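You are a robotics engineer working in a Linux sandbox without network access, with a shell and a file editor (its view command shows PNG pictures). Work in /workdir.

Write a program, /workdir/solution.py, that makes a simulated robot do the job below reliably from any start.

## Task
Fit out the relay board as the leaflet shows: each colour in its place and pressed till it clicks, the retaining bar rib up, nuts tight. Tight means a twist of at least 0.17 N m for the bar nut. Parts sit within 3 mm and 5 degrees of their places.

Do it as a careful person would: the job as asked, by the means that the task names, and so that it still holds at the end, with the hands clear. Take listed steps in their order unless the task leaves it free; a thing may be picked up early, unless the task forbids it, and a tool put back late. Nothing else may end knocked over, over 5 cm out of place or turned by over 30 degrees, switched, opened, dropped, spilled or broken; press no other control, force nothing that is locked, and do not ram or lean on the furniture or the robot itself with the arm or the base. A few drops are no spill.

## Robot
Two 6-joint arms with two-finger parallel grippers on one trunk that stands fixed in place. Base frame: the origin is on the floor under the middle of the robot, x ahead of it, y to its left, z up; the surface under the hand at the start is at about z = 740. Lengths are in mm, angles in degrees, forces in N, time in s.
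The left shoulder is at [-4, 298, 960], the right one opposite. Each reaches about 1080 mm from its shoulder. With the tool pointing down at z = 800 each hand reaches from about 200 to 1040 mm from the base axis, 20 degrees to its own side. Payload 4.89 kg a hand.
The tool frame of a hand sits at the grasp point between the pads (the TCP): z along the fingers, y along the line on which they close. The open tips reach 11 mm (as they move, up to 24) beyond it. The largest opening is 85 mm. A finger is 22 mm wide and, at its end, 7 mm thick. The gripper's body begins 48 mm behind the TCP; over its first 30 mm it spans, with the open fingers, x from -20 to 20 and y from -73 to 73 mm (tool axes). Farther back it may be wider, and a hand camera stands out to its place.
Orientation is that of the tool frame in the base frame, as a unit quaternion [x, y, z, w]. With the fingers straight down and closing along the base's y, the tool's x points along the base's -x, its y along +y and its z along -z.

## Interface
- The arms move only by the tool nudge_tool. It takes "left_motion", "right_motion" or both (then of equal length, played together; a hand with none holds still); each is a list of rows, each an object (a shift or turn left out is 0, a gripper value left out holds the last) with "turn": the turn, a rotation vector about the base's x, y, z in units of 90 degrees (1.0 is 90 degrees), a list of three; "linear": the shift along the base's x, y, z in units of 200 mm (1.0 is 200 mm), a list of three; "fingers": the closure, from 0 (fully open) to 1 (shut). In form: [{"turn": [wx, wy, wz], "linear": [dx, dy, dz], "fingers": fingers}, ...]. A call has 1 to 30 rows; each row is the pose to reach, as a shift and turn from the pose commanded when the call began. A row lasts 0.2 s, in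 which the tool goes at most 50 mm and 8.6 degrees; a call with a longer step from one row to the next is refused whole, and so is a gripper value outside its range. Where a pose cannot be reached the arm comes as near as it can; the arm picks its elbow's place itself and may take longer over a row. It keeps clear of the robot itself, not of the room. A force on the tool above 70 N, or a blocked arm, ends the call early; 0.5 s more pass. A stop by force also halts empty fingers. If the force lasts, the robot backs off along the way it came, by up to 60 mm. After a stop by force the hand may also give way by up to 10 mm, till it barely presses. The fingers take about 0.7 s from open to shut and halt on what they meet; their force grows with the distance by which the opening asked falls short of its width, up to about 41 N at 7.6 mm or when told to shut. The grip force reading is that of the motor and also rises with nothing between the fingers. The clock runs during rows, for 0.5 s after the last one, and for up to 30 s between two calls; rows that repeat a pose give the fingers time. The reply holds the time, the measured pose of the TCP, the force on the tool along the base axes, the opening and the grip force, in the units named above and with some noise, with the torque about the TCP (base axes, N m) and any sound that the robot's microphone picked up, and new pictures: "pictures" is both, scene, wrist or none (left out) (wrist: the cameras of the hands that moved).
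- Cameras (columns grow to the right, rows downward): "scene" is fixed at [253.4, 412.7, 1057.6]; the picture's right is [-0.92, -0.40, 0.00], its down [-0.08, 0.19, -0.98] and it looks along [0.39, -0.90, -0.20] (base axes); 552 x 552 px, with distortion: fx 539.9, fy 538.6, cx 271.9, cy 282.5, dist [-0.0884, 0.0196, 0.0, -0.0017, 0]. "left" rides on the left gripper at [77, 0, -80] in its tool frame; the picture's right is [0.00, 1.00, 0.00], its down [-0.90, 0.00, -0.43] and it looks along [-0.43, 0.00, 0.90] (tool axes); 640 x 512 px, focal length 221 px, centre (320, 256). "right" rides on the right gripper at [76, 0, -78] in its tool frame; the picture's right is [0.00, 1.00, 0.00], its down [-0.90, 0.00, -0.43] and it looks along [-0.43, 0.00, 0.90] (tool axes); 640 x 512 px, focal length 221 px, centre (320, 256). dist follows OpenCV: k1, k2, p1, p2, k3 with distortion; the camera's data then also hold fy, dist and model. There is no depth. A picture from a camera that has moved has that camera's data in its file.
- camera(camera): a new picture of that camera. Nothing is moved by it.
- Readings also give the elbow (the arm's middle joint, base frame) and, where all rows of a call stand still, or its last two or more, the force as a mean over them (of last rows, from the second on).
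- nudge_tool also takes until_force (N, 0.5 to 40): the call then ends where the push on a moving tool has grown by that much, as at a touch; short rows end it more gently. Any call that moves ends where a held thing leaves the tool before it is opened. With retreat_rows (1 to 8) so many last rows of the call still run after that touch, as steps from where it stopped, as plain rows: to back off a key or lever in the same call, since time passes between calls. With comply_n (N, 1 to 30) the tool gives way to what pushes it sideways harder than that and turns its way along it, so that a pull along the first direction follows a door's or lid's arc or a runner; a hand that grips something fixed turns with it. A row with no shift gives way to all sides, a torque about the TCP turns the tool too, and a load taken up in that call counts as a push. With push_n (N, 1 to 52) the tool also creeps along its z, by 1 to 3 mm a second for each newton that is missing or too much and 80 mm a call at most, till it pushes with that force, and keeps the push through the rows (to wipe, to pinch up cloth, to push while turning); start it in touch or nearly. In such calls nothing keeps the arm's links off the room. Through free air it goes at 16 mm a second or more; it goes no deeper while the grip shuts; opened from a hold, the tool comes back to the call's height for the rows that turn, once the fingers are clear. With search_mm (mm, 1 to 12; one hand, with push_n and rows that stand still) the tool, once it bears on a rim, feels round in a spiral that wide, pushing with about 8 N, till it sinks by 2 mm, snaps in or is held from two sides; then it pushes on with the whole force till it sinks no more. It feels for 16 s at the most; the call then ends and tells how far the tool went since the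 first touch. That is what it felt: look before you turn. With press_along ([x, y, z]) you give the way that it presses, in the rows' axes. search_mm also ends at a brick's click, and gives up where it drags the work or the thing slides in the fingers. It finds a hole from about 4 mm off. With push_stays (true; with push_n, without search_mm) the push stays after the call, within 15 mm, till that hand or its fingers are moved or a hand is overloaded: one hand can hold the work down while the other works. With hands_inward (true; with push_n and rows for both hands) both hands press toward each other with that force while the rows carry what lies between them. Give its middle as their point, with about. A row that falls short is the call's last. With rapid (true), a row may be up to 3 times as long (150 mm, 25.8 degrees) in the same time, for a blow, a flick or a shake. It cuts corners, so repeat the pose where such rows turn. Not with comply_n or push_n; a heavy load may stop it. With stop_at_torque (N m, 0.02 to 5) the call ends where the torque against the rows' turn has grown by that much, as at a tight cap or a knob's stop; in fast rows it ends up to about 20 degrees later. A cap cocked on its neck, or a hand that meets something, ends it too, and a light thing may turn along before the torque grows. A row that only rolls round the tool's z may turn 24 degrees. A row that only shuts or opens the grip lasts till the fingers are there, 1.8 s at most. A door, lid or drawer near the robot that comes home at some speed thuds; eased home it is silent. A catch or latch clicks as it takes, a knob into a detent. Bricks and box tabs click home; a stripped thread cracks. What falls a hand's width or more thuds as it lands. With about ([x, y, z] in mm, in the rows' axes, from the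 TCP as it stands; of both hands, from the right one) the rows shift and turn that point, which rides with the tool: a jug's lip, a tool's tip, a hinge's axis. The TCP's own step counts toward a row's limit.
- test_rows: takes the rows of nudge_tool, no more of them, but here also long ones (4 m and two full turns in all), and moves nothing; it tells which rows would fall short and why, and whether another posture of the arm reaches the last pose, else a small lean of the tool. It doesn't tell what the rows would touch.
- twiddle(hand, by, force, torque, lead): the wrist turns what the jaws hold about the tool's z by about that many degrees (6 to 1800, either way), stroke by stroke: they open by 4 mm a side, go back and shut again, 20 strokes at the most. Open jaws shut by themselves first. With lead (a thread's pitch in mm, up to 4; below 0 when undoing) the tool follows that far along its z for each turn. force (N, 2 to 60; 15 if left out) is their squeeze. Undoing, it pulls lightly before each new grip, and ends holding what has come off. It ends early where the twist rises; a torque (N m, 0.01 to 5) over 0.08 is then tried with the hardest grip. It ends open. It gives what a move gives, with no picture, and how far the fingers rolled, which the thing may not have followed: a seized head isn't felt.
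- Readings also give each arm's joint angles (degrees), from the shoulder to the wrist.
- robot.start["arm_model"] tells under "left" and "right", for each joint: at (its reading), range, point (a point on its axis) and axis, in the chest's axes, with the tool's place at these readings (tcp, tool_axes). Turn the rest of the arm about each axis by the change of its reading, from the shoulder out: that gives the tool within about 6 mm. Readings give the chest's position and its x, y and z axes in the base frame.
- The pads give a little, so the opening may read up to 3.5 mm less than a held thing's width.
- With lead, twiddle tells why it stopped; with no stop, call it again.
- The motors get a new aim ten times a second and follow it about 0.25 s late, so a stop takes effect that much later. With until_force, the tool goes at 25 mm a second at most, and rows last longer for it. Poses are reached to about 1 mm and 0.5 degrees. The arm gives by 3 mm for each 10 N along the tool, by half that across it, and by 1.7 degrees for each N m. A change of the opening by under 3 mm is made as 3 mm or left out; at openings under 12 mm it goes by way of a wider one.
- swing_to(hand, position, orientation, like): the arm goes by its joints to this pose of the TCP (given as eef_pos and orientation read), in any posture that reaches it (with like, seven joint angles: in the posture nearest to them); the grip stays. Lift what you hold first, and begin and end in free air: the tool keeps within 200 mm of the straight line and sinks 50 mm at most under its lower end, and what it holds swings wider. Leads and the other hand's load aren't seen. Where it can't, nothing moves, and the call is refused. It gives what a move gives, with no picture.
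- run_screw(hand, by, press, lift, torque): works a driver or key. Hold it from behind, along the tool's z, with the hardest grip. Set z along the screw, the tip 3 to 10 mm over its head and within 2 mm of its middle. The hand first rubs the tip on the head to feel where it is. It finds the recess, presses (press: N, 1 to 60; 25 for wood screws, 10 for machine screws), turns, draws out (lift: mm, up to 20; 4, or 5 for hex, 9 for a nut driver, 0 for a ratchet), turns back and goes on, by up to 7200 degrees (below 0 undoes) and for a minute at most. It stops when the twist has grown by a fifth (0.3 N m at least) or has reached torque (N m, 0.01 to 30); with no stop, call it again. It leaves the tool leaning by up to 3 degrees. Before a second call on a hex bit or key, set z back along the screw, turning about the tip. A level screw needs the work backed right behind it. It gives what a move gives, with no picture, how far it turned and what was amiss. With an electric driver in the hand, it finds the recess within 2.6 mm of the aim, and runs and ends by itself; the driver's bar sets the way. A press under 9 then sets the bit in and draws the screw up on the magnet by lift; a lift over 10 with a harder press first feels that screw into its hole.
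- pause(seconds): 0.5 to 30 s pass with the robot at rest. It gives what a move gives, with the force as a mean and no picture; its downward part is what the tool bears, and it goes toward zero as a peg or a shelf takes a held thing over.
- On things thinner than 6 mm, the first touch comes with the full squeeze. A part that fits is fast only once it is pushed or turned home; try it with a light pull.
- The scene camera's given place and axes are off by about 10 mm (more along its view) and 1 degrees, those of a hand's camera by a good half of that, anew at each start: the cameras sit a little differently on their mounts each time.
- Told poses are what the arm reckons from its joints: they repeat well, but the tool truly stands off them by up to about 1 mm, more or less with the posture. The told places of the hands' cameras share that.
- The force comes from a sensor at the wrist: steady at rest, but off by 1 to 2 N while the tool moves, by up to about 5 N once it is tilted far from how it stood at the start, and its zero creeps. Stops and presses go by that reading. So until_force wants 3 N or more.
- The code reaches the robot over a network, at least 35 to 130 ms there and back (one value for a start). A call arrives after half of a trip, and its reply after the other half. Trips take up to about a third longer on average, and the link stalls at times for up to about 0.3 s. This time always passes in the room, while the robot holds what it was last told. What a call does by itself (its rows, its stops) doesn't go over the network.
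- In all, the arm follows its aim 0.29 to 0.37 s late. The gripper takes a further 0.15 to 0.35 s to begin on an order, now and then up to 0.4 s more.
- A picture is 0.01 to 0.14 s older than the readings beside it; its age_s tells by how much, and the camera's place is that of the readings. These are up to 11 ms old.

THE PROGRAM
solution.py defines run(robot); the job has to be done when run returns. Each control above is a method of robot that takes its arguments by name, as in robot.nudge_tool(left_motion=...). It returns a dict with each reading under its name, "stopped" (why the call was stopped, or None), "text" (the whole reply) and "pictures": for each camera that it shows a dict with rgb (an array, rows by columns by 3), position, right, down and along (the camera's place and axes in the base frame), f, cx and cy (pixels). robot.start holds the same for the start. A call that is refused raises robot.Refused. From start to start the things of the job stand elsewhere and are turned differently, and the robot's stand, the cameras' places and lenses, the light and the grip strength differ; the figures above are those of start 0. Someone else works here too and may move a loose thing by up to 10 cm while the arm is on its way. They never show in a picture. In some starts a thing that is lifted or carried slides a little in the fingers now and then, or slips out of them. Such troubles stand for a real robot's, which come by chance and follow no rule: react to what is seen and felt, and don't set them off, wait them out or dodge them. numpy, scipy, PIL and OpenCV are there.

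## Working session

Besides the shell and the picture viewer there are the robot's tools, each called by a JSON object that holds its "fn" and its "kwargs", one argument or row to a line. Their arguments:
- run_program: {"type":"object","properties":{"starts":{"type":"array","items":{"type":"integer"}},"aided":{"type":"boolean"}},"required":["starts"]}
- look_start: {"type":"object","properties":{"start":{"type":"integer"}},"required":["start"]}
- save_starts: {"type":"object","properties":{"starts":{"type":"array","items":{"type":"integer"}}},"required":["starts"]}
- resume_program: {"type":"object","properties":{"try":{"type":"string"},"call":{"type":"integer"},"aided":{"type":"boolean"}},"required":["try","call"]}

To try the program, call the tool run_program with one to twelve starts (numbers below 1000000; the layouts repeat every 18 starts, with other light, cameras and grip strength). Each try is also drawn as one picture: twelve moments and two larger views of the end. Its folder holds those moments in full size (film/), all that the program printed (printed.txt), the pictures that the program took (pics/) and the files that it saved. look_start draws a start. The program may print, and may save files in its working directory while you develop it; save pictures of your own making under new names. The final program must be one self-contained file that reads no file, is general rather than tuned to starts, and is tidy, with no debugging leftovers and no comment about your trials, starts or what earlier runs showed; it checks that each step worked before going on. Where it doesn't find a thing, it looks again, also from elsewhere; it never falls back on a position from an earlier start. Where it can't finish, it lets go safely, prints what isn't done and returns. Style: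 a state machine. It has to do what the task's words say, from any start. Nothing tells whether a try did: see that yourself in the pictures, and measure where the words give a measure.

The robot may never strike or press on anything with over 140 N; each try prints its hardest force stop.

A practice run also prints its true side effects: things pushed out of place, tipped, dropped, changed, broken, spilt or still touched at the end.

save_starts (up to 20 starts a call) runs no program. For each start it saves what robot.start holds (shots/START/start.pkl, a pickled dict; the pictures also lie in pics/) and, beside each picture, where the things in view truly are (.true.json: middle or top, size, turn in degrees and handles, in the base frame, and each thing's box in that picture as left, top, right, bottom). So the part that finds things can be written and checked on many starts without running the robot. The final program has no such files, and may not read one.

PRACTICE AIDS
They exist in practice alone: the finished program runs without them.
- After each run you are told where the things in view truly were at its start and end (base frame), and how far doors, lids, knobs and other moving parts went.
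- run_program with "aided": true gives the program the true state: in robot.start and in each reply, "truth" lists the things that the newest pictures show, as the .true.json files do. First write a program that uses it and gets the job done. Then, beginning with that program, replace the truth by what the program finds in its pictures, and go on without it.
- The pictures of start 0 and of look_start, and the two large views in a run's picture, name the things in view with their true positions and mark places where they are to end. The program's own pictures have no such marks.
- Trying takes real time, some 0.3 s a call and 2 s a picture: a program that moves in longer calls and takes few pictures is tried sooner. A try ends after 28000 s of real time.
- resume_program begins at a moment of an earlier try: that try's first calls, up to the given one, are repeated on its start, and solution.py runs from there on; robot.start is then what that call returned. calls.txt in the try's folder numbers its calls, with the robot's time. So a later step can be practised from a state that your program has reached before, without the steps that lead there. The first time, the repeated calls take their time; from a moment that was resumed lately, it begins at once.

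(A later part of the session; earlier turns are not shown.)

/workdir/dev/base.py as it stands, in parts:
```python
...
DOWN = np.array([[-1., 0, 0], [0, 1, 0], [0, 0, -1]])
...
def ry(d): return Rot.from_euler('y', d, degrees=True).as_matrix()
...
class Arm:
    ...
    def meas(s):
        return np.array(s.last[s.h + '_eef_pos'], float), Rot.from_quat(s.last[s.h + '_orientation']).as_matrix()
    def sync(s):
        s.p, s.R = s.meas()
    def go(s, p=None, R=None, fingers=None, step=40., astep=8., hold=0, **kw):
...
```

View /tmp/m.png

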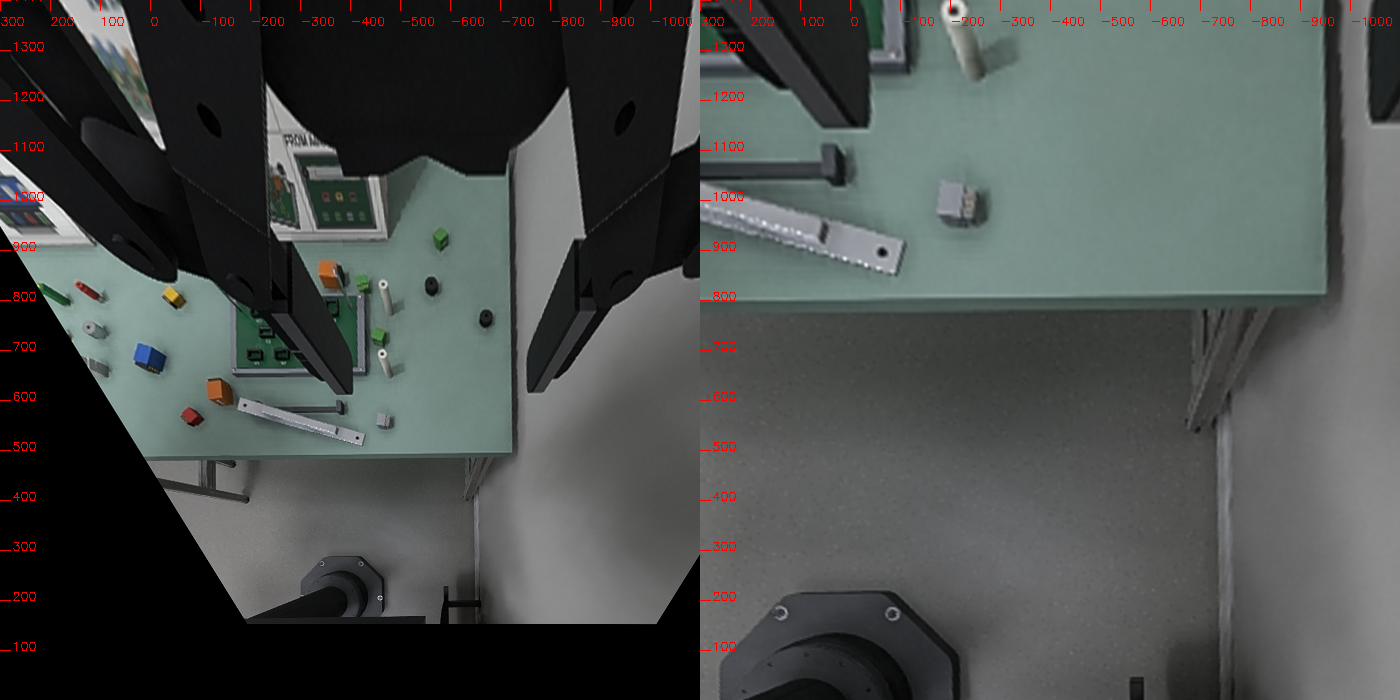

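```bash
cd /workdir; cat > dev/fitboard.py <<'EOF'
import pickle, numpy as np, cv2, sys, time
from scipy.spatial.transform import Rotation as Rot
from scipy.optimize import least_squares
from PIL import Image
np.set_printoptions(precision=2,suppress=True,linewidth=150)
S=[s for s in pickle.load(open('runs/004_start0/shots.pkl','rb')) if s['tag']=='board']
def rz(d): return Rot.from_euler('z', d, degrees=True).as_matrix()
FACES=[(0,1,3,2),(4,6,7,5),(0,4,5,1),(2,3,7,6),(0,2,6,4),(1,5,7,3)]
def cam(s,m):
    C=np.c_[s['right'],s['down'],s['along']]
    return s['position']+C@m[:3], C@Rot.from_rotvec(m[3:6],degrees=True).as_matrix(), s['f']*(1+m[6]/100)
def proj(c,P):
    q=(P-c[0])@c[1]; return q[...,:2]/q[...,2:]*c[2]+[319.5,255.5]
def ring(a,b,z): return np.array([[-a,-b,z],[a,-b,z],[a,b,z],[-a,b,z]])
SS=8
def cover(polys,n,box,sig):
    x0,y0,w,h=box
    lab=np.zeros((h*SS,w*SS),'u1')
    for k,p in polys:
        cv2.fillConvexPoly(lab,np.round(((p-[x0,y0]+.5)*SS-.5)*16).astype('i4'),k,cv2.LINE_8,4)
    return np.stack([cv2.GaussianBlur(cv2.resize((lab==k).astype('f4'),(w,h),interpolation=cv2.INTER_AREA),(0,0),sig) for k in range(1,n+1)],-1)
def socket(c,T,R,ax,ay,wall,hgt):
    W=lambda P:P@R.T+T
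    o1,o0,i1,i0=[W(ring(*a)) for a in((ax,ay,hgt),(ax,ay,0),(ax-wall,ay-wall,hgt),(ax-wall,ay-wall,0))]
    polys=[]
    for k in range(4):
        j=(k+1)%4
        n=np.cross(o0[j]-o0[k],[0,0,1])
        if n@(c[0]-o0[k])>0: polys.append((2,proj(c,np.array([o0[k],o0[j],o1[j],o1[k]]))))
        if n@(c[0]-i0[k])<0: polys.append((3,proj(c,np.array([i0[k],i0[j],i1[j],i1[k]]))))
    for k in range(4):
        j=(k+1)%4
        polys.append((1,proj(c,np.array([o1[k],o1[j],i1[j],i1[k]]))))
    return polys
names='bx by bz yaw m0 m1 m2 m3 m4 m5 m6 Kx Kp Fx Fp Xx Xp Ka Kb Fa Fb Xa Xb wall hgt sig L W'.split()
x0=np.array([682.5,-360.5,750,0, 0,0,0,0,0,0,0, 41,45,-3.5,51,-44,49, 14.5,11,7.5,13,8,12.5,2.5,6,1.0,65,110])
def sockets(x):
    d=dict(zip(names,x)); out=[]
    for t,n in(('K',4),('F',3),('X',4)):
        for i in range(n): out.append((d[t+'x'],((n-1)/2-i)*d[t+'p'],d[t+'a'],d[t+'b']))
    return out,d
def boxes(x):
    so,d=sockets(x);R=rz(d['yaw']);B=[]
    for s in S:
        c=cam(s,x[4:11]);b=[]
        for u,v,a,bb in so:
            T=x[:3]+R@[u,v,0]
            p=proj(c,np.vstack([ring(a+2,bb+2,0),ring(a+2,bb+2,6)])@R.T+T)
            lo=np.floor(p.min(0)).astype(int)-1;hi=np.ceil(p.max(0)).astype(int)+1
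            m=np.zeros((hi[1]-lo[1],hi[0]-lo[0]),'u1');cv2.fillConvexPoly(m,cv2.convexHull(np.round(p-lo).astype('i4')),1)
            b.append(((lo[0],lo[1],*(hi-lo)),m>0) if hi[1]<300 and lo[1]>0 else None)
        B.append(b)
    return B
def edge_obs(x):
    so,d=sockets(x);R=rz(d['yaw']);O=[]
    for s in S:
        c=cam(s,x[4:11]);im=s['rgb'].astype('f4');g=im[...,1]-(im[...,0]+im[...,2])/2
        o=[]
        r=ring(1,1,0)
        for k in range(4):
            for t in np.linspace(.1,.9,12):
                q=r[k]*(1-t)+r[(k+1)%4]*t
                P=lambda q:proj(c,x[:3]+R@(q*[d['L'],d['W'],1]))
                p=P(q);tn=P(q+.01*(r[(k+1)%4]-r[k]))-p;tn/=np.linalg.norm(tn);n=np.array([tn[1],-tn[0]])
                if not 5<p[1]<290: continue
                a=np.arange(-6,6.1,.25)
                pts=p+a[:,None,None]*n+np.arange(-2,3)[None,:,None]*tn
                pr=cv2.remap(g,pts[...,0].astype('f4'),pts[...,1].astype('f4'),cv2.INTER_CUBIC).mean(1)
                gr=np.abs(pr[8:]-pr[:-8]);i=gr.argmax();w=np.maximum(gr-gr.max()*.6,0)
                if gr.max()>6:o.append((*q,*(p+n*(w@a[4:-4]/w.sum())),*n))
        O.append(np.array(o))
    return O
def res(x,B,O,vis=None):
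    so,d=sockets(x);R=rz(d['yaw']);r=[]
    for s,b,o in zip(S,B,O):
        c=cam(s,x[4:11]);G=s['rgb'][...,1].astype('f4')
        for (u,v,a,bb),bx in zip(so,b):
            if bx is None: continue
            bx,m=bx
            cov=cover(socket(c,x[:3]+R@[u,v,0],R,a,bb,d['wall'],d['hgt']),3,bx,d['sig'])
            yy,xx=np.mgrid[:bx[3],:bx[2]]/20.
            bg=1-cov.sum(-1)
            A=np.dstack([cov,bg,bg*xx,bg*yy])[m];y=G[bx[1]:bx[1]+bx[3],bx[0]:bx[0]+bx[2]][m]
            co=np.linalg.solve(A.T@A+1e-3*np.eye(6),A.T@y)
            r.append((y-A@co)/(y.std()+1))
        e=((proj(c,x[:3]+(o[:,:3]*[d['L'],d['W'],1])@R.T)-o[:,3:5])*o[:,5:]).sum(1)
        r.append(3*np.tanh(e))
    return np.concatenate(r)
x=x0.copy()
step=np.array([.3,.3,.4,.2,.3,.3,.5,.1,.1,.2,.3,.3,.2,.3,.3,.3,.2]+[.3]*8+[.1,.2,.2])
for it in range(14):
    B=boxes(x);O=edge_obs(x);r=res(x,B,O)
    free=[i for i in range(len(x)) if (it>3 or i<10) and (i!=10 or it>9)]
    J=np.stack([(res(x+np.eye(len(x))[i]*step[i],B,O)-res(x-np.eye(len(x))[i]*step[i],B,O))/2 for i in free],1)
    dx=np.linalg.solve(J.T@J+1e-3*np.eye(len(free)),-J.T@r)
    x[free]+=dx*step[free]
    if it in(3,9,13):print(it,r.std().round(4),{n:round(float(v),2) for n,v in zip(names,x)},flush=True)
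pickle.dump(dict(zip(names,x)),open('dev/board0.pkl','wb'))
EOF
time python3 dev/fitboard.py
```

```text
3 0.7147 {'bx': 681.11, 'by': -360.58, 'bz': 752.41, 'yaw': -0.17, 'm0': 1.58, 'm1': 0.98, 'm2': -2.76, 'm3': 0.26, 'm4': -0.34, 'm5': -0.09, 'm6': 0.0, 'Kx': 41.0, 'Kp': 45.0, 'Fx': -3.5, 'Fp': 51.0, 'Xx': -44.0, 'Xp': 49.0, 'Ka': 14.5, 'Kb': 11.0, 'Fa': 7.5, 'Fb': 13.0, 'Xa': 8.0, 'Xb': 12.5, 'wall': 2.5, 'hgt': 6.0, 'sig': 1.0, 'L': 65.0, 'W': 110.0}
9 0.4864 {'bx': 678.39, 'by': -359.97, 'bz': 753.53, 'yaw': -0.24, 'm0': 1.97, 'm1': -3.15, 'm2': -5.18, 'm3': -0.05, 'm4': -0.2, 'm5': 0.03, 'm6': 0.0, 'Kx': 40.68, 'Kp': 45.73, 'Fx': -4.27, 'Fp': 52.31, 'Xx': -44.77, 'Xp': 49.59, 'Ka': 14.67, 'Kb': 11.85, 'Fa': 8.07, 'Fb': 12.9, 'Xa': 8.95, 'Xb': 13.23, 'wall': 4.3, 'hgt': 3.96, 'sig': 2.02, 'L': 66.24, 'W': 112.32}
13 0.476 {'bx': 678.34, 'by': -359.91, 'bz': 753.46, 'yaw': -0.06, 'm0': 1.73, 'm1': -4.45, 'm2': -8.1, 'm3': -0.4, 'm4': -0.09, 'm5': -0.13, 'm6': 0.64, 'Kx': 41.02, 'Kp': 46.11, 'Fx': -4.37, 'Fp': 52.75, 'Xx': -45.19, 'Xp': 49.98, 'Ka': 14.79, 'Kb': 11.96, 'Fa': 8.09, 'Fb': 13.06, 'Xa': 9.0, 'Xb': 13.35, 'wall': 4.4, 'hgt': 3.6, 'sig': 2.0, 'L': 66.73, 'W': 112.69}
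real	0m45.004s
user	0m46.024s
sys	0m0.356s
```

```bash
cd /workdir; cat dev/base.py > solution.py; cat >> solution.py <<'EOF'

def run(robot):
    np.set_printoptions(precision=2, suppress=True)
    a = Arm(robot, 'right'); l = Arm(robot, 'left')
    l.go([450, 450, 1050])
    out = []
    def err():
        p, R = a.meas(); return p - a.p, Rot.from_matrix(R @ a.R.T).as_rotvec(degrees=True)
    def shot(tag):
        e0 = err()
        a.last = robot.camera(camera='right'); p = dict(a.last['pictures']['right'])
        p['tcp'] = a.meas(); p['tag'] = tag; p['opening'] = a.last['right_opening']; out.append(p)
        print(tag, *e0, *err(), p['tcp'][1].T @ (p['position'] - p['tcp'][0]))
    a.go([640, -360, 950], DOWN)
    a.go([680, -360, 880], DOWN)
    for k in range(4):
        print(*err()); a.last = robot.pause(seconds=0.5)
    for p, yaw, tilt in [([720, -360, 860], 0, 0), ([740, -360, 940], 0, 0), ([720, -280, 880], 0, 0), ([720, -440, 880], 0, 0), ([780, -360, 880], 0, 0),
                         ([690, -360, 880], 0, 0), ([690, -360, 880], 80, 0), ([690, -360, 880], 150, 0), ([690, -360, 880], 0, 0), ([690, -360, 880], -80, 0), ([690, -360, 880], -150, 0), ([690, -360, 880], -50, 0),
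                         ([680, -360, 860], 0, -20), ([780, -360, 860], 0, 25)]:
        a.go(p, rz(yaw) @ ry(tilt) @ DOWN, hold=4); shot('board')
    a.go([600, -250, 850], DOWN)
    a.go([500, -260, 800], DOWN)
    for f in (0., 0.25, 0.5, 0.67, 0.8, 1.0):
        a.go(fingers=f, hold=7); shot('fingers')
    def touch(x, y, z0, z1, tag):
        a.go([a.p[0], a.p[1], z0 + 25]); a.go([x, y, z0 + 25]); a.go([x, y, z0], hold=2)
        r = a.go([x, y, z1], step=1.0, until_force=4)
        print(tag, r['right_eef_pos'], r['right_contact_force'])
        r = robot.pause(seconds=0.5); a.last = r
        print(tag, r['right_eef_pos'], r['right_contact_force'])
        a.go([x, y, z0], hold=3); print(*err()); a.sync()
    touch(500, -260, 775, 755, 'table')
    print(a.last['text'])
    touch(660, -335, 790, 765, 'pcb')
    touch(722, -325, 790, 765, 'rim')
    touch(670, -476, 790, 760, 'frame')
    touch(720, -465, 855, 826, 'stud')
    a.go([640, -400, 900])
    pickle.dump(out, open('shots.pkl', 'wb'))
EOF
```

```text
(no output)
```

{"fn": "run_program", "kwargs": {
  "starts": [0]
}}

```text
start 0: the program crashed; ended at 13 s after 9 calls; force stops 0; side effects: none; picture: runs/006_start0/film.png
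truly, at the start (base frame, mm): retaining bar middle [535.0, -360.0, 761.0], turned -90.0 degrees; pillar middle [488.0, -441.0, 762.0], turned -31.0 degrees; pillar middle [787.0, -343.0, 762.0], turned -14.0 degrees; orange relay middle [567.0, -181.0, 750.0], turned 43.0 degrees; blue relay middle [612.0, -106.0, 750.0], turned -140.0 degrees; blue relay middle [829.0, -233.0, 750.0], turned 47.0 degrees; orange relay middle [485.0, -123.0, 750.0], turned -95.0 degrees; red fuse plug middle [480.0, -373.0, 746.0], turned -13.0 degrees; yellow fuse plug middle [819.0, -399.0, 746.0], turned -30.0 degrees; brown fuse plug middle [739.0, -171.0, 746.0], turned -100.0 degrees; green terminal block middle [608.0, -706.0, 748.0], turned -91.0 degrees; green terminal block middle [634.0, -553.0, 748.0], turned -139.0 degrees; grey terminal block middle [714.0, -521.0, 748.0], turned 95.0 degrees; green terminal block middle [665.0, -604.0, 748.0], turned 54.0 degrees; bar nut middle [787.0, -538.0, 748.0], turned -151.0 degrees; bar nut middle [828.0, -488.0, 748.0], turned -149.0 degrees
truly, at the end (base frame, mm): retaining bar middle [535.0, -360.0, 761.0], turned -90.0 degrees; pillar middle [488.0, -441.0, 762.0], turned -31.0 degrees; pillar middle [787.0, -343.0, 762.0], turned -14.0 degrees; orange relay middle [567.0, -181.0, 750.0], turned 43.0 degrees; blue relay middle [612.0, -106.0, 750.0], turned -140.0 degrees; blue relay middle [829.0, -233.0, 750.0], turned 47.0 degrees; orange relay middle [485.0, -123.0, 750.0], turned -95.0 degrees; red fuse plug middle [480.0, -373.0, 746.0], turned -13.0 degrees; yellow fuse plug middle [819.0, -399.0, 746.0], turned -30.0 degrees; brown fuse plug middle [739.0, -171.0, 746.0], turned -100.0 degrees; green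 terminal block middle [608.0, -706.0, 748.0], turned -91.0 degrees; green terminal block middle [634.0, -553.0, 748.0], turned -139.0 degrees; grey terminal block middle [714.0, -521.0, 748.0], turned 95.0 degrees; green terminal block middle [665.0, -604.0, 748.0], turned 54.0 degrees; bar nut middle [787.0, -538.0, 748.0], turned -151.0 degrees; bar nut middle [828.0, -488.0, 748.0], turned -149.0 degrees
[-0.3  0.7  0. ] [-0.    0.23 -0.  ]
[-0.3  0.5  0. ] [-0.    0.11 -0.  ]
[-0.3  0.5  0. ] [-0.    0.11 -0.  ]
[-0.3  0.5  0. ] [-0.    0.11 -0.  ]
Traceback (most recent call last):
  File "solution.py", line 57, in run
    a.go(p, rz(yaw) @ ry(tilt) @ DOWN, hold=4); shot('board')
                                                ~~~~^^^^^^^^^
  File "solution.py", line 48, in shot
    p['tcp'] = a.meas(); p['tag'] = tag; p['opening'] = a.last['right_opening']; out.append(p)
               ~~~~~~^^
  File "solution.py", line 15, in meas
    return np.array(s.last[s.h + '_eef_pos'], float), Rot.from_quat(s.last[s.h + '_orientation']).as_matrix()
                    ~~~~~~^^^^^^^^^^^^^^^^^^
KeyError: 'right_eef_pos'
```

```bash
cd /workdir; cat $(ls -d runs/*_start0 | tail -1)/printed.txt | grep -v '^left\|^chest' | cut -c1-200
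```

```text
[-0.3  0.7  0. ] [-0.    0.23 -0.  ]
[-0.3  0.5  0. ] [-0.    0.11 -0.  ]
[-0.3  0.5  0. ] [-0.    0.11 -0.  ]
[-0.3  0.5  0. ] [-0.    0.11 -0.  ]
Traceback (most recent call last):
  File "solution.py", line 57, in run
    a.go(p, rz(yaw) @ ry(tilt) @ DOWN, hold=4); shot('board')
                                                ~~~~^^^^^^^^^
  File "solution.py", line 48, in shot
    p['tcp'] = a.meas(); p['tag'] = tag; p['opening'] = a.last['right_opening']; out.append(p)
               ~~~~~~^^
  File "solution.py", line 15, in meas
    return np.array(s.last[s.h + '_eef_pos'], float), Rot.from_quat(s.last[s.h + '_orientation']).as_matrix()
                    ~~~~~~^^^^^^^^^^^^^^^^^^
KeyError: 'right_eef_pos'
```

```bash
cd /workdir; python3 - <<'EOF'
s=open('solution.py').read()
s=s.replace("a.last = robot.camera(camera='right'); p = dict(a.last['pictures']['right'])","a.go(hold=1, pictures='wrist'); p = dict(a.last['pictures']['right'])")
open('solution.py','w').write(s)
EOF
```

```text
(no output)
```

{"fn": "run_program", "kwargs": {
  "starts": [0]
}}

```text
start 0: the program ran to its end; ended at 140 s after 80 calls; force stops 0; side effects: none; picture: runs/007_start0/film.png
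truly, at the start (base frame, mm): retaining bar middle [535.0, -360.0, 761.0], turned -90.0 degrees; pillar middle [488.0, -441.0, 762.0], turned -31.0 degrees; pillar middle [787.0, -343.0, 762.0], turned -14.0 degrees; orange relay middle [567.0, -181.0, 750.0], turned 43.0 degrees; blue relay middle [612.0, -106.0, 750.0], turned -140.0 degrees; blue relay middle [829.0, -233.0, 750.0], turned 47.0 degrees; orange relay middle [485.0, -123.0, 750.0], turned -95.0 degrees; red fuse plug middle [480.0, -373.0, 746.0], turned -13.0 degrees; yellow fuse plug middle [819.0, -399.0, 746.0], turned -30.0 degrees; brown fuse plug middle [739.0, -171.0, 746.0], turned -100.0 degrees; green terminal block middle [608.0, -706.0, 748.0], turned -91.0 degrees; green terminal block middle [634.0, -553.0, 748.0], turned -139.0 degrees; grey terminal block middle [714.0, -521.0, 748.0], turned 95.0 degrees; green terminal block middle [665.0, -604.0, 748.0], turned 54.0 degrees; bar nut middle [787.0, -538.0, 748.0], turned -151.0 degrees; bar nut middle [828.0, -488.0, 748.0], turned -149.0 degrees
truly, at the end (base frame, mm): retaining bar middle [535.0, -360.0, 761.0], turned -90.0 degrees; pillar middle [488.0, -441.0, 762.0], turned -31.0 degrees; pillar middle [787.0, -343.0, 762.0], turned -14.0 degrees; orange relay middle [567.0, -181.0, 750.0], turned 43.0 degrees; blue relay middle [612.0, -106.0, 750.0], turned -140.0 degrees; blue relay middle [829.0, -233.0, 750.0], turned 47.0 degrees; orange relay middle [485.0, -123.0, 750.0], turned -95.0 degrees; red fuse plug middle [480.0, -373.0, 746.0], turned -13.0 degrees; yellow fuse plug middle [819.0, -399.0, 746.0], turned -30.0 degrees; brown fuse plug middle [739.0, -171.0, 746.0], turned -100.0 degrees; green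 terminal block middle [608.0, -706.0, 748.0], turned -91.0 degrees; green terminal block middle [634.0, -553.0, 748.0], turned -139.0 degrees; grey terminal block middle [714.0, -521.0, 748.0], turned 95.0 degrees; green terminal block middle [665.0, -604.0, 748.0], turned 54.0 degrees; bar nut middle [787.0, -538.0, 748.0], turned -151.0 degrees; bar nut middle [828.0, -488.0, 748.0], turned -149.0 degrees
5   0.5  -78.35]
fingers [ 0.   0.6 -0.1] [-0.   -0.11 -0.23] [ 0.   0.6 -0.1] [-0.   -0.11 -0.23] [ 76.05   0.5  -78.35]
fingers [ 0.   0.6 -0.1] [-0.   -0.11 -0.23] [ 0.   0.6 -0.1] [-0.   -0.11 -0.23] [ 76.05   0.5  -78.35]
STOP stopped in row 14 (right hand): the force on the tool changed by as much as was asked; the commanded pose now lies on the row's line, as far along as the tool got
table [500.4, -259.5, 763.5] [0.4, 0.1, 1.3]
table [500.4, -259.5, 763.5] [0.3, 0.3, 1.0]
[-0.8  0.1  0. ] [0. 0. 0.]
clock: 100.7
left_eef_pos: [450.3, 450.3, 1050.4]
left_orientation: [0.001, 1.0, 0.0, 0.0]
left_contact_force: [-0.4, -0.4, -0.2]
left_mean force: [-0.3, -0.32, -0.03]
left_torque: [0.04, -0.06, -0.01]
left_opening: 85.2
left_gripper_force: 0.1
left_joint angles: [-24.5, -16.0, 0.0, 117.2, 101.3, 90.0, -24.5]
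left_elbow: [-43.8, 365.2, 1369.0]
right_eef_pos: [499.2, -259.9, 775.0]
right_orientation: [0.002, 1.0, 0.0, 0.001]
right_contact_force: [0.1, 0.1, -0.2]
right_mean force: [0.05, 0.05, -0.18]
right_torque: [-0.01, 0.02, 0.0]
right_opening: 0.0
right_gripper_force: 31.1
right_joint angles: [3.4, 21.0, 0.0, 129.2, 150.3, 90.0, 3.5]
right_elbow: [210.8, -404.2, 1357.1]
right joints allow a turn about the tool's z of: [170.0, -170.0]
chest position: [0.0, 0.0, 960.0]
chest axes: [[1.0, 0.0, 0.0], [0.0, 1.0, 0.0], [0.0, 0.0, 1.0]]
STOP stopped in row 16 (right hand): the force on the tool changed by as much as was asked; the commanded pose now lies on the row's line, as far along as the tool got
pcb [661.1, -335.1, 777.4] [0.3, 0.0, 1.4]
pcb [661.1, -335.1, 777.4] [0.3, 0.0, 0.8]
[-0.6 -0.5 -0.3] [0. 0. 0.]
STOP stopped in row 10 (right hand): the force on the tool changed by as much as was asked; the commanded pose now lies on the row's line, as far along as the tool got
rim [722.3, -324.3, 783.9] [0.4, -0.4, 1.3]
rim [722.3, -324.3, 783.9] [0.5, -0.4, 0.8]
[-0.4 -0.5  0.2] [0. 0. 0.]
STOP stopped in row 16 (right hand): the force on the tool changed by as much as was asked; the commanded pose now lies on the row's line, as far along as the tool got
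frame [670.1, -475.6, 777.4] [0.8, -0.3, 1.2]
frame [670.2, -475.6, 777.4] [0.6, 0.1, 1.4]
[ 0.4 -0.6 -0.5] [0. 0. 0.]
STOP stopped in row 19 (right hand): the force on the tool changed by as much as was asked; the commanded pose now lies on the row's line, as far along as the tool got
stud [720.1, -464.9, 839.5] [0.3, 0.8, 1.5]
stud [720.2, -464.9, 839.5] [0.3, 0.6, 0.9]
[-0.2  0.3  0.2] [0.   0.11 0.  ]
```

```bash
cd /workdir; cat $(ls -d runs/*_start0 | tail -1)/printed.txt | grep -v '^left\|^chest' | cut -c1-200 | head -42
```

```text
[-0.3  0.7  0. ] [-0.    0.23 -0.  ]
[-0.3  0.5  0. ] [-0.    0.11 -0.  ]
[-0.3  0.5  0. ] [-0.    0.11 -0.  ]
[-0.3  0.5  0. ] [-0.    0.11 -0.  ]
board [ 0.3  0.2 -0.3] [-0.    0.11 -0.  ] [ 0.3  0.2 -0.3] [-0.    0.11 -0.  ] [ 76.26   0.7  -78.15]
board [ 0.5  0.5 -0.4] [-0.    0.11 -0.  ] [ 0.5  0.5 -0.4] [-0.    0.11 -0.  ] [ 76.26   0.8  -78.15]
board [ 0.1  0.3 -0.3] [-0.    0.11 -0.  ] [ 0.   0.3 -0.3] [-0.    0.11 -0.  ] [ 76.46   0.7  -77.95]
board [0.2 0.  0. ] [-0.    0.11 -0.  ] [0.2 0.1 0. ] [-0.    0.11 -0.  ] [ 76.16   0.4  -78.15]
board [-0.2  0.4 -0.7] [-0.    0.11 -0.  ] [-0.2  0.4 -0.6] [-0.    0.11 -0.  ] [ 76.06   0.7  -78.25]
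board [ 0.   0.3 -0.6] [-0.    0.11 -0.  ] [ 0.1  0.3 -0.6] [-0.    0.11 -0.  ] [ 76.66   0.9  -77.95]
board [ 0.2  0.2 -0.3] [0.09 0.07 0.18] [ 0.2  0.2 -0.3] [0.09 0.07 0.18] [ 75.13   0.9  -78.3 ]
board [ 0.2  0.4 -0.3] [ 0.06  0.22 -0.27] [ 0.2  0.4 -0.3] [ 0.06  0.22 -0.27] [ 74.86  -0.48 -78.59]
board [ 0.   0.5 -0.5] [-0.  0. -0.] [ 0.   0.5 -0.5] [-0.  0. -0.] [ 76.3   0.7 -78.1]
board [0.1 0.6 0.2] [ 0.01 -0.16 -0.02] [0.  0.6 0.2] [ 0.01 -0.16 -0.02] [ 76.6   -0.11 -78.32]
board [0.1 0.5 0.2] [-0.14  0.08  0.27] [0.1 0.5 0.2] [-0.14  0.08  0.27] [ 76.26  -0.54 -78.59]
board [ 0.2 -0.1  0.5] [ 0.16 -0.2  -0.05] [0.2 0.  0.5] [ 0.16 -0.2  -0.05] [ 76.47   0.61 -78.31]
board [ 0.1  0.5 -0.2] [-0.11 -0.04 -0.02] [ 0.1  0.5 -0.2] [-0.11 -0.04 -0.02] [ 76.11   0.57 -78.21]
board [0.3 0.1 0.1] [ 0.   -0.04 -0.  ] [0.3 0.1 0.2] [ 0.   -0.04 -0.  ] [ 76.28   0.7  -78.11]
fingers [ 0.   0.6 -0.1] [-0.   -0.11 -0.23] [ 0.   0.6 -0.1] [-0.   -0.11 -0.23] [ 76.05   0.5  -78.35]
fingers [ 0.   0.6 -0.1] [-0.   -0.11 -0.23] [ 0.   0.6 -0.1] [-0.   -0.11 -0.23] [ 76.05   0.5  -78.35]
fingers [ 0.   0.6 -0.1] [-0.   -0.11 -0.23] [ 0.   0.6 -0.1] [-0.   -0.11 -0.23] [ 76.05   0.5  -78.35]
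fingers [ 0.   0.6 -0.1] [-0.   -0.11 -0.23] [ 0.   0.6 -0.1] [-0.   -0.11 -0.23] [ 76.05   0.5  -78.35]
fingers [ 0.   0.6 -0.1] [-0.   -0.11 -0.23] [ 0.   0.6 -0.1] [-0.   -0.11 -0.23] [ 76.05   0.5  -78.35]
fingers [ 0.   0.6 -0.1] [-0.   -0.11 -0.23] [ 0.   0.6 -0.1] [-0.   -0.11 -0.23] [ 76.05   0.5  -78.35]
STOP stopped in row 14 (right hand): the force on the tool changed by as much as was asked; the commanded pose now lies on the row's line, as far along as the tool got
table [500.4, -259.5, 763.5] [0.4, 0.1, 1.3]
table [500.4, -259.5, 763.5] [0.3, 0.3, 1.0]
[-0.8  0.1  0. ] [0. 0. 0.]
clock: 100.7
right_eef_pos: [499.2, -259.9, 775.0]
right_orientation: [0.002, 1.0, 0.0, 0.001]
right_contact_force: [0.1, 0.1, -0.2]
right_mean force: [0.05, 0.05, -0.18]
right_torque: [-0.01, 0.02, 0.0]
right_opening: 0.0
right_gripper_force: 31.1
right_joint angles: [3.4, 21.0, 0.0, 129.2, 150.3, 90.0, 3.5]
right_elbow: [210.8, -404.2, 1357.1]
right joints allow a turn about the tool's z of: [170.0, -170.0]
STOP stopped in row 16 (right hand): the force on the tool changed by as much as was asked; the commanded pose now lies on the row's line, as far along as the tool got
pcb [661.1, -335.1, 777.4] [0.3, 0.0, 1.4]
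pcb [661.1, -335.1, 777.4] [0.3, 0.0, 0.8]
```

```bash
cd /workdir; python3 - <<'EOF'
s=open('dev/fitboard.py').read()
s=s.replace('004_start0','007_start0')
s=s.replace("x0=np.array([682.5,-360.5,750,0, 0,0,0,0,0,0,0, 41,45,-3.5,51,-44,49, 14.5,11,7.5,13,8,12.5,2.5,6,1.0,65,110])","x0=np.array([679,-360,754,0, 1.5,-1,-3,0,0,0,0, 40,45,-4,52,-44,49, 14.5,11,7.5,13,8,12.5,2.5,6.5,1.2,65,110])")
s=s.replace("free=[i for i in range(len(x)) if (it>3 or i<10) and (i!=10 or it>9)]","free=[i for i in range(len(x)) if (it>3 or i<10) and (i!=10 or it>9) and names[i]!='hgt']")
s+='''
# per-view residual pose
for k,s in enumerate(S):
    S0=S; S=[s]; y=x.copy()
    for it in range(3):
        B=boxes(y);O=edge_obs(y);r=res(y,B,O);free=[0,1,2,3]
        J=np.stack([(res(y+np.eye(len(x))[i]*step[i],B,O)-res(y-np.eye(len(x))[i]*step[i],B,O))/2 for i in free],1)
        y[free]+=np.linalg.solve(J.T@J,-J.T@r)*step[free]
    p,R=s['tcp']
    print(k,y[:4]-x[:4],r.std().round(3), s['position']-p-R@[75.8,0.1,-78.3]); S=S0
'''
open('dev/fitboard.py','w').write(s)
EOF
time python3 dev/fitboard.py
```

```text
3 0.6806 {'bx': 679.15, 'by': -359.83, 'bz': 752.77, 'yaw': -0.26, 'm0': 0.55, 'm1': -1.59, 'm2': -3.67, 'm3': 0.12, 'm4': 0.16, 'm5': 0.2, 'm6': 0.0, 'Kx': 40.0, 'Kp': 45.0, 'Fx': -4.0, 'Fp': 52.0, 'Xx': -44.0, 'Xp': 49.0, 'Ka': 14.5, 'Kb': 11.0, 'Fa': 7.5, 'Fb': 13.0, 'Xa': 8.0, 'Xb': 12.5, 'wall': 2.5, 'hgt': 6.5, 'sig': 1.2, 'L': 65.0, 'W': 110.0}
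9 0.4953 {'bx': 678.45, 'by': -359.75, 'bz': 752.41, 'yaw': -0.02, 'm0': 1.45, 'm1': -3.08, 'm2': -15.44, 'm3': -0.41, 'm4': 0.01, 'm5': -0.2, 'm6': 0.0, 'Kx': 42.17, 'Kp': 47.86, 'Fx': -4.68, 'Fp': 54.86, 'Xx': -47.34, 'Xp': 51.87, 'Ka': 15.01, 'Kb': 11.83, 'Fa': 8.09, 'Fb': 12.97, 'Xa': 8.78, 'Xb': 13.19, 'wall': 3.38, 'hgt': 6.5, 'sig': 1.61, 'L': 69.65, 'W': 117.8}
13 0.4904 {'bx': 678.41, 'by': -359.79, 'bz': 752.78, 'yaw': -0.05, 'm0': 1.38, 'm1': -2.61, 'm2': -15.23, 'm3': -0.35, 'm4': 0.02, 'm5': -0.17, 'm6': -0.5, 'Kx': 42.26, 'Kp': 47.97, 'Fx': -4.67, 'Fp': 54.98, 'Xx': -47.4, 'Xp': 51.97, 'Ka': 15.04, 'Kb': 11.87, 'Fa': 8.13, 'Fb': 13.03, 'Xa': 8.78, 'Xb': 13.2, 'wall': 3.38, 'hgt': 6.5, 'sig': 1.59, 'L': 69.8, 'W': 118.1}
0 [0.05 0.06 0.13 0.06] 0.48 [-0.46  0.6  -0.15]
1 [-0.   -0.34 -0.78  0.04] 0.489 [-0.46  0.7  -0.15]
2 [ 0.06 -0.22 -0.2   0.01] 0.444 [-0.66  0.6  -0.35]
3 [ 0.03 -0.1   0.55 -0.08] 0.456 [-0.36  0.3  -0.15]
4 [ 0.19 -0.04  0.43 -0.06] 0.5 [-0.26  0.6  -0.05]
5 [-0.2  -0.01 -0.59  0.05] 0.503 [-0.86  0.8  -0.35]
6 [-0.08 -0.12  0.97  0.09] 0.475 [-0.68  0.79 -0.  ]
7 [ 0.05 -0.17  0.69 -0.12] 0.529 [-0.52  0.98  0.29]
8 [ 0.15 -0.18 -0.43  0.04] 0.493 [-0.5  0.6 -0.2]
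9 [-0.08 -0.02 -0.89 -0.08] 0.518 [-0.34  0.75  0.02]
10 [0.12 0.25 0.53 0.06] 0.524 [0.07 0.79 0.29]
11 [ 0.15 -0.07 -0.26 -0.  ] 0.473 [-0.03  0.84  0.01]
12 [-0.    0.14 -0.14  0.05] 0.457 [-0.26  0.47 -0.19]
13 [0.   0.1  1.09 0.16] 0.509 [-0.52  0.6   0.03]
real	1m1.996s
user	1m3.073s
sys	0m0.396s
```

```bash
mkdir -p /workdir/dev/src; cd /workdir; cat > dev/src/10_geometry.py <<'EOF'
"""Fit out the relay board as its leaflet shows.

One arm does the job and the other is parked.  The board is found first and serves to calibrate
the hand camera.  The table is then surveyed, and a state machine takes the leaflet's steps in
their order: look at the part, stand it up on a free spot if it needs that, take it from above,
fit it, and check the result.  Lengths are in mm and angles in degrees; poses are 4 x 4 matrices.
"""
import itertools
import math
from dataclasses import dataclass, field

import cv2
import numpy as np
from scipy import ndimage
from scipy.optimize import least_squares
from scipy.spatial.transform import Rotation


# ---------------------------------------------------------------------------------- geometry

X, Y, Z = np.eye(3)


class Trouble(Exception):
    """A step did not work."""


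def shift(x=0.0, y=0.0, z=0.0):
    """Pure translations; the arguments broadcast."""
    offset = np.stack(np.broadcast_arrays(x, y, z), -1)
    pose = np.tile(np.eye(4), offset.shape[:-1] + (1, 1))
    pose[..., :3, 3] = offset
    return pose


def spin(vector):
    """Pure rotations from rotation vectors."""
    vector = np.asarray(vector, float)
    pose = np.tile(np.eye(4), vector.shape[:-1] + (1, 1))
    matrix = Rotation.from_rotvec(vector.reshape(-1, 3), degrees=True).as_matrix()
    pose[..., :3, :3] = matrix.reshape(vector.shape[:-1] + (3, 3))
    return pose


def turn(axis, angle):
    """Pure rotations about one axis; the angle broadcasts."""
    return spin(np.asarray(angle, float)[..., None] * axis)


def frame(x_axis, y_axis, z_axis, origin):
    pose = shift(*np.moveaxis(np.asarray(origin, float), -1, 0))
    pose[..., :3, :3] = np.stack([x_axis, y_axis, z_axis], -1)
    return pose


def invert(pose):
    return np.linalg.inv(pose)


def place(pose, points):
    """Points (n x 3) carried by one pose or by a stack of poses."""
    return points @ np.swapaxes(pose[..., :3, :3], -1, -2) + pose[..., None, :3, 3]


def origin(pose):
    return pose[..., :3, 3]


def heading(pose):
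    return np.degrees(np.arctan2(pose[..., 1, 0], pose[..., 0, 0]))


def turn_between(first, second):
    """The rotation vector that leads from one pose to the other."""
    return Rotation.from_matrix(second[:3, :3] @ first[:3, :3].T).as_rotvec(degrees=True)


def length(vectors):
    return np.linalg.norm(vectors, axis=-1)


def unit(vectors):
    return vectors / np.maximum(length(vectors)[..., None], 1e-9)


def dot(first, second):
    return (first * second).sum(-1)


def grid(*axes):
    """Every combination of the given values, as one array for each axis."""
    return [axis.ravel() for axis in np.meshgrid(*axes, indexing='ij')]


def rectangle(half_x, half_y, z=0.0):
    return np.array([[-half_x, -half_y, z], [half_x, -half_y, z],
                     [half_x, half_y, z], [-half_x, half_y, z]])


def circle(radius, z=0.0, sides=20):
    angles = np.arange(sides) * 2 * np.pi / sides
    return np.c_[radius * np.cos(angles), radius * np.sin(angles), np.full(sides, z)]


def skin(first, second, spacing):
    """Points all over the convex solid that lies between two matching outlines."""
    def line(a, b):
        return np.linspace(a, b, math.ceil(length(b - a).max() / spacing) + 1)

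    patches = [line(line(first[k - 1], first[k]), np.linspace(
        second[k - 1], second[k], len(line(first[k - 1], first[k])))) for k in range(len(first))]
    for outline in (first, second):
        rim = np.vstack([line(outline[k - 1], outline[k]) for k in range(len(outline))])
        patches.append(line(rim, np.broadcast_to(outline.mean(0), rim.shape)))
    points = np.vstack([patch.reshape(-1, 3) for patch in patches])
    return points[np.unique(np.round(points / (0.6 * spacing)), axis=0, return_index=True)[1]]


DOWN = turn(Y, 180.0)
EOF
cat > dev/src/20_arm.py <<'EOF'


# -------------------------------------------------------------------------------------- arms

FULL_OPENING = 85.0


def tip_reach(opening):
    """How far the fingertips reach beyond the TCP; the fingers ride on 57.5 mm links."""
    return math.sqrt(57.5 ** 2 - (opening / 2 - 5.7) ** 2) - 33.2


def finger_solids(opening):
    """The pads and their backs, each as the two outlines that it lies between."""
    inner, tip = opening / 2, tip_reach(opening)

    def section(half_x, near, far, z):
        return rectangle(half_x, (far - near) / 2, z) + Y * (inner + (near + far) / 2)

    solids = [(section(11, 0, 7.5, tip), section(11, 0, 7.5, tip - 38)),
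              (section(8, 5, 8, tip - 14), section(13.5, 2, 20, tip - 42))]
    return solids + [(a * [1, -1, 1], b * [1, -1, 1]) for a, b in solids]


def body_solids(opening):
    """The finger links and the gripper's body."""
    inner, tip = opening / 2, tip_reach(opening)
    link = (rectangle(19.5, 15.5, tip - 41) + Y * (inner + 16.5), rectangle(19.5, 30, -90) + Y * 39)
    return [link, (link[0] * [1, -1, 1], link[1] * [1, -1, 1]),
            (rectangle(20, 30, -62), rectangle(30, 36, -78)),
            (circle(39, -78, 12), circle(40, -150, 12))]


class Arm:
    """One arm: its kinematics, its last readings and its motion."""

    def __init__(self, robot, hand):
        self.robot, self.hand = robot, hand
        model = robot.start['arm_model'][hand]
        points, axes = np.array(model['point']), np.array(model['axis'])
        self.chest = frame(*np.array(robot.start['chest axes']), robot.start['chest position'])
        self.side = 1.0 if hand == 'right' else -1.0
        self.shoulder = place(self.chest, points[:1])[0]
        self.offset = (np.array(model['tcp']) - points[0]) @ axes[1]
        self.upper_arm = length(np.cross(points[3] - points[1], axes[1]))
        self.forearm = length(np.cross(points[4] - points[3], axes[1]))
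        self.wrist_width = (points[5] - points[4]) @ axes[1]
        self.wrist_length = length(np.cross(points[6] - points[5], axes[6]))
        self.tool_length = (np.array(model['tcp']) - points[5]) @ np.array(model['tool_axes'][2])
        self.offset = (points[5] - points[0]) @ axes[1]
        self.limits = np.array(model['range'])[[0, 1, 3, 4, 5, 6]] + [3.0, -3.0]
        self.limits[2, 0], self.limits[4] = 12.0, (22.0, 158.0)
        self.read(robot.start)
        picture = robot.start['pictures'][hand]
        camera = frame(picture['right'], picture['down'], picture['along'], picture['position'])
        self.told_mount = invert(self.pose) @ camera
        self.mount = self.told_mount.copy()

    # readings

    def read(self, reply):
        self.reply = reply
        self.pose = shift(*reply[self.hand + '_eef_pos'])
        self.pose[:3, :3] = Rotation.from_quat(reply[self.hand + '_orientation']).as_matrix()
        self.opening = reply[self.hand + '_opening']
        self.force = np.array(reply[self.hand + '_contact_force'])
        return reply

    def view(self, reply=None):
        """The hand camera's picture in a reply (the last one if none is given)."""
        picture = (reply or self.reply)['pictures'][self.hand]
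        axes = np.c_[picture['right'], picture['down'], picture['along']]
        tool = self.pose.copy()
        tool[:3, :3] = Rotation.from_matrix(axes @ self.told_mount[:3, :3].T).as_matrix()
        return View(picture, tool, self.mount, self.opening)

    # kinematics

    def wrist_axes(self, position, direction):
        """The wrist's centre, the axis of the pitch joints and the axis of joint 5."""
        centre = position - self.tool_length * direction
        out = centre - self.shoulder
        radius = np.maximum(length(out[..., :2]), abs(self.offset) + 1)
        bearing = np.arctan2(out[..., 1], out[..., 0]) - np.arcsin(self.offset / radius)
        pitch_axis = np.stack([-np.sin(bearing), np.cos(bearing), 0 * bearing], -1)
        return centre, pitch_axis, unit(np.cross(pitch_axis, direction))

    def solve(self, pose):
        """Joint angles, whether they are in range, and points along the links."""
        direction = pose[..., :3, 2]
        centre, pitch_axis, back = self.wrist_axes(origin(pose), direction)
        ahead = np.cross(pitch_axis, Z)
        wrist_2 = centre + self.wrist_length * back
        wrist_1 = wrist_2 - self.wrist_width * pitch_axis
        out, up = dot(wrist_1 - self.shoulder, ahead), (wrist_1 - self.shoulder)[..., 2]
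        cosine = (out ** 2 + up ** 2 - self.upper_arm ** 2 - self.forearm ** 2) / (
            2 * self.upper_arm * self.forearm)
        bend = np.arccos(np.clip(cosine, -1, 1))
        lift = np.arctan2(out, up) - np.arctan2(
            self.forearm * np.sin(bend), self.upper_arm + self.forearm * np.cos(bend))
        roll = np.arctan2(dot(np.cross(back, pose[..., :3, 0]), direction),
                          dot(back, pose[..., :3, 0]))
        joints = np.degrees(np.stack([
            self.side * np.arctan2(ahead[..., 1], ahead[..., 0]), lift, bend,
            lift + bend + np.arctan2(-back[..., 2], -dot(back, ahead)),
            np.arccos(np.clip(-self.side * dot(pitch_axis, direction), -1, 1)),
            self.side * roll], -1))
        in_range = ((joints > self.limits[:, 0]) & (joints < self.limits[:, 1])).all(-1)
        elbow = wrist_1 - self.forearm * (np.sin(lift + bend)[..., None] * ahead
                                          + np.cos(lift + bend)[..., None] * Z)
        cap = wrist_1 - 20 * self.side * pitch_axis
        links = np.concatenate([
            np.linspace(elbow, wrist_1, 8, axis=-2), np.linspace(cap, wrist_2, 4, axis=-2),
            np.linspace(wrist_2 + 10 * back, centre - 10 * back, 4, axis=-2),
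            np.linspace(centre - 20 * direction, centre + 70 * direction, 3, axis=-2)], -2)
        return joints, in_range & (cosine < 1), links

    def blend(self, first, second, fractions):
        """Poses between two poses: straight for the TCP, and even for the last joint."""
        t = np.asarray(fractions, float)[:, None]
        position = origin(first) * (1 - t) + origin(second) * t
        axis = np.cross(first[:3, 2], second[:3, 2])
        angle = math.degrees(math.atan2(length(axis), first[:3, 2] @ second[:3, 2]))
        direction = turn(unit(axis), angle * t[:, 0])[:, :3, :3] @ first[:3, 2]
        rolls = self.solve(np.array([first, second]))[0][:, 5]
        roll = np.radians(self.side * (rolls[0] * (1 - t) + rolls[1] * t))
        back = self.wrist_axes(position, direction)[2]
        x_axis = np.cos(roll) * back + np.sin(roll) * np.cross(direction, back)
        return frame(x_axis, np.cross(direction, x_axis), direction, position)

    def trace(self, first, second, step, angle=7.5):
        """The poses after the first up to the second, in steps no longer than those given."""
        fine = self.blend(first, second, np.linspace(0, 1, 13))
        sweep = 12 * max(length(turn_between(a, b)) for a, b in zip(fine, fine[1:]))
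        count = max(math.ceil(max(length(origin(second) - origin(first)) / step, sweep / angle)), 1)
        return self.blend(first, second, np.arange(1, count + 1) / count)

    # motion

    def call(self, poses, fingers=None, **options):
        """One call of nudge_tool; the poses count from the pose that was last read."""
        rows = [{'linear': ((origin(pose) - origin(self.pose)) / 200).tolist(),
                 'turn': (turn_between(self.pose, pose) / 90).tolist()} for pose in poses]
        if fingers is not None:
            rows = [dict(row, fingers=fingers) for row in rows]
        return self.read(self.robot.nudge_tool(**{self.hand + '_motion': rows}, **options))

    def follow(self, poses, opening=None, look=False):
        """Go through poses, a row for each.  With look, come to rest and return a view."""
        poses = list(poses) + [poses[-1]] * (2 if look else 0)
        fingers = None if opening is None else closure(opening)
        while poses:
            count = len(poses) if len(poses) <= 23 else min(22, len(poses) - 4)
            batch, poses = poses[:count], poses[count:]
            options = {'pictures': 'wrist'} if look and not poses else {}
            reply = self.call(batch, fingers, **options)
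            if reply['stopped']:
                raise Trouble('a move was stopped: ' + reply['stopped'])
            if length(origin(self.pose) - origin(batch[-1])) > 12:
                raise Trouble('a move fell short')
        return self.view() if look else None

    def move(self, pose, step=12.0, **options):
        """A straight move."""
        return self.follow(self.trace(self.pose, pose, step), **options)

    def look(self):
        return self.follow([self.pose], look=True)

    def set_fingers(self, opening, **options):
        self.call([self.pose] * 3, closure(opening), **options)

    def touch(self, depth, force=4.0):
        """Sink by up to depth, and tell whether something was met."""
        count = min(30, math.ceil(depth / 1.5))
        poses = shift(z=-np.linspace(0, depth, count + 1)[1:]) @ self.pose
        return bool(self.call(poses, until_force=force)['stopped'])


def closure(opening):
    return float(np.interp(opening, [0, 17.1, 27.9, 42, 63.9, FULL_OPENING],
                           [1, 0.8, 0.67, 0.5, 0.25, 0]))
EOF
cat > dev/src/30_view.py <<'EOF'


# ------------------------------------------------------------------------------------- views

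class View:
    """A picture from a hand camera, with the pose of the tool that carried it."""

    def __init__(self, picture, tool, mount, opening):
        self.rgb = np.asarray(picture['rgb'], np.float32)
        self.focal = picture['f']
        self.centre = np.array([picture['cx'], picture['cy']]) - 0.5
        self.tool, self.opening = tool, opening
        self.set_mount(mount)

    def set_mount(self, mount):
        self.mount = mount
        self.camera = self.tool @ mount
        self.eye = origin(self.camera)

    def project(self, points):
        local = (points - self.eye) @ self.camera[:3, :3]
        return self.focal * local[..., :2] / np.maximum(local[..., 2:], 1.0) + self.centre
EOF
cat > dev/build.sh <<'EOF'
#!/bin/bash
# usage: build.sh [extra.py]   -> solution.py (with the extra appended) and dev/core.py
cd /workdir
cat dev/src/*.py > dev/core.py
cat dev/core.py "$@" > solution.py
EOF
chmod +x dev/build.sh; dev/build.sh; cat > dev/t3.py <<'EOF'
import sys; sys.path.insert(0,'dev')
from core import *
import pickle
from PIL import Image
np.set_printoptions(precision=2,suppress=True,linewidth=150)
class R: pass
for s in (0,2):
    r=R(); r.start=pickle.load(open(f'shots/{s}/start.pkl','rb'))
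    for h in ('left','right'):
        a=Arm(r,h); j,ok,L=a.solve(a.pose); print(j,ok,r.start[h+'_joint angles'],L[0],r.start[h+'_elbow'],a.offset,a.upper_arm,a.forearm,a.wrist_width,a.wrist_length,a.tool_length)
r.start=pickle.load(open(f'shots/0/start.pkl','rb')); a=Arm(r,'right')
print(a.solve(frame(*Rotation.from_quat([0,.954,-.001,.299]).as_matrix().T,[860.1,-280.9,940.2]))[0],'[0.5, 36.9, 86.9, 158.7, 90.4, 0.4]')
S=[s for s in pickle.load(open('runs/007_start0/shots.pkl','rb')) if s['tag']=='fingers']
m=a.told_mount@shift(1.4,-2.8,-15.3)@spin([-.38,0,-.18])
ims=[]
for s in (S[0],S[3]):
    v=View(s,np.eye(4),m,s['opening']); im=(255*(s['rgb']/255.)**0.45).astype('uint8').copy()
    for A,B in finger_solids(v.opening)+body_solids(v.opening):
        cv2.polylines(im,[cv2.convexHull(v.project(np.vstack([A,B])).astype('i4'))],True,(255,0,0))
    ims.append(im[212:])
# scene overlay
p=r.start['pictures']['scene']; l=Arm(r,'left'); im=cv2.resize((255*(p['rgb']/255.)**0.45).astype('uint8'),None,fx=2,fy=2)
def sp(P):
    q=(P-p['position'])@np.c_[p['right'],p['down'],p['along']]
    return 2*cv2.projectPoints(q,np.zeros(3),np.zeros(3),np.array([[p['f'],0,p['cx']],[0,p['fy'],p['cy']],[0,0,1]]),p['dist'])[0][:,0]
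off=np.array([0,0])
for A,B in finger_solids(85)+body_solids(85)+[(place(l.mount,rectangle(14,14,0)),place(l.mount,rectangle(14,14,-28)))]:
    cv2.polylines(im,[cv2.convexHull((sp(place(l.pose,np.vstack([A,B])))+off).astype('i4'))],True,(255,0,0))
Image.fromarray(np.hstack([np.vstack(ims),im[:600,:600]])).save('/tmp/m.png')
EOF
python3 dev/t3.py
```

```text
[ 27.61  21.36  83.22 104.68  89.95  27.5 ] True [27.6, 21.4, 0.0, 83.1, 104.6, 90.0, 27.5] [ 194.15  342.09 1355.8 ] [194.0, 342.0, 1356.1] -133.95066000000003 425.00358790673096 392.0158433948195 -127.03204000000004 100.06583734820296 241.98000999999996
[-36.48   1.82 103.02 104.78  90.09 -36.48] True [-36.4, 1.8, 0.0, 103.0, 104.8, 90.0, -36.4] [  74.85 -422.43 1384.8 ] [74.8, -422.0, 1385.0] 133.99321999999998 425.01298454578256 391.9504483725288 127.00263999999997 99.98939312313581 242.05529
[-15.55  -7.28 111.47 104.19  90.   -15.55] True [-15.5, -7.3, 0.0, 111.5, 104.2, 90.0, -15.5] [   9.91  398.7  1381.53] [10.0, 399.3, 1382.0] -133.96483999999998 425.0543332646084 392.0005982855215 -126.93987999999996 99.99069813768875 242.03856
[32.64 11.8  80.72 92.43 90.06 32.64] True [32.7, 11.8, 0.0, 80.8, 92.5, 89.9, 32.6] [ 129.33 -367.37 1375.87] [129.0, -367.0, 1376.0] 134.06106000000003 424.95185352402495 391.973855166606 127.09986 100.03353737508489 242.05754
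[  0.48  36.93  86.84 158.57  89.61   0.36] [0.5, 36.9, 86.9, 158.7, 90.4, 0.4]
```

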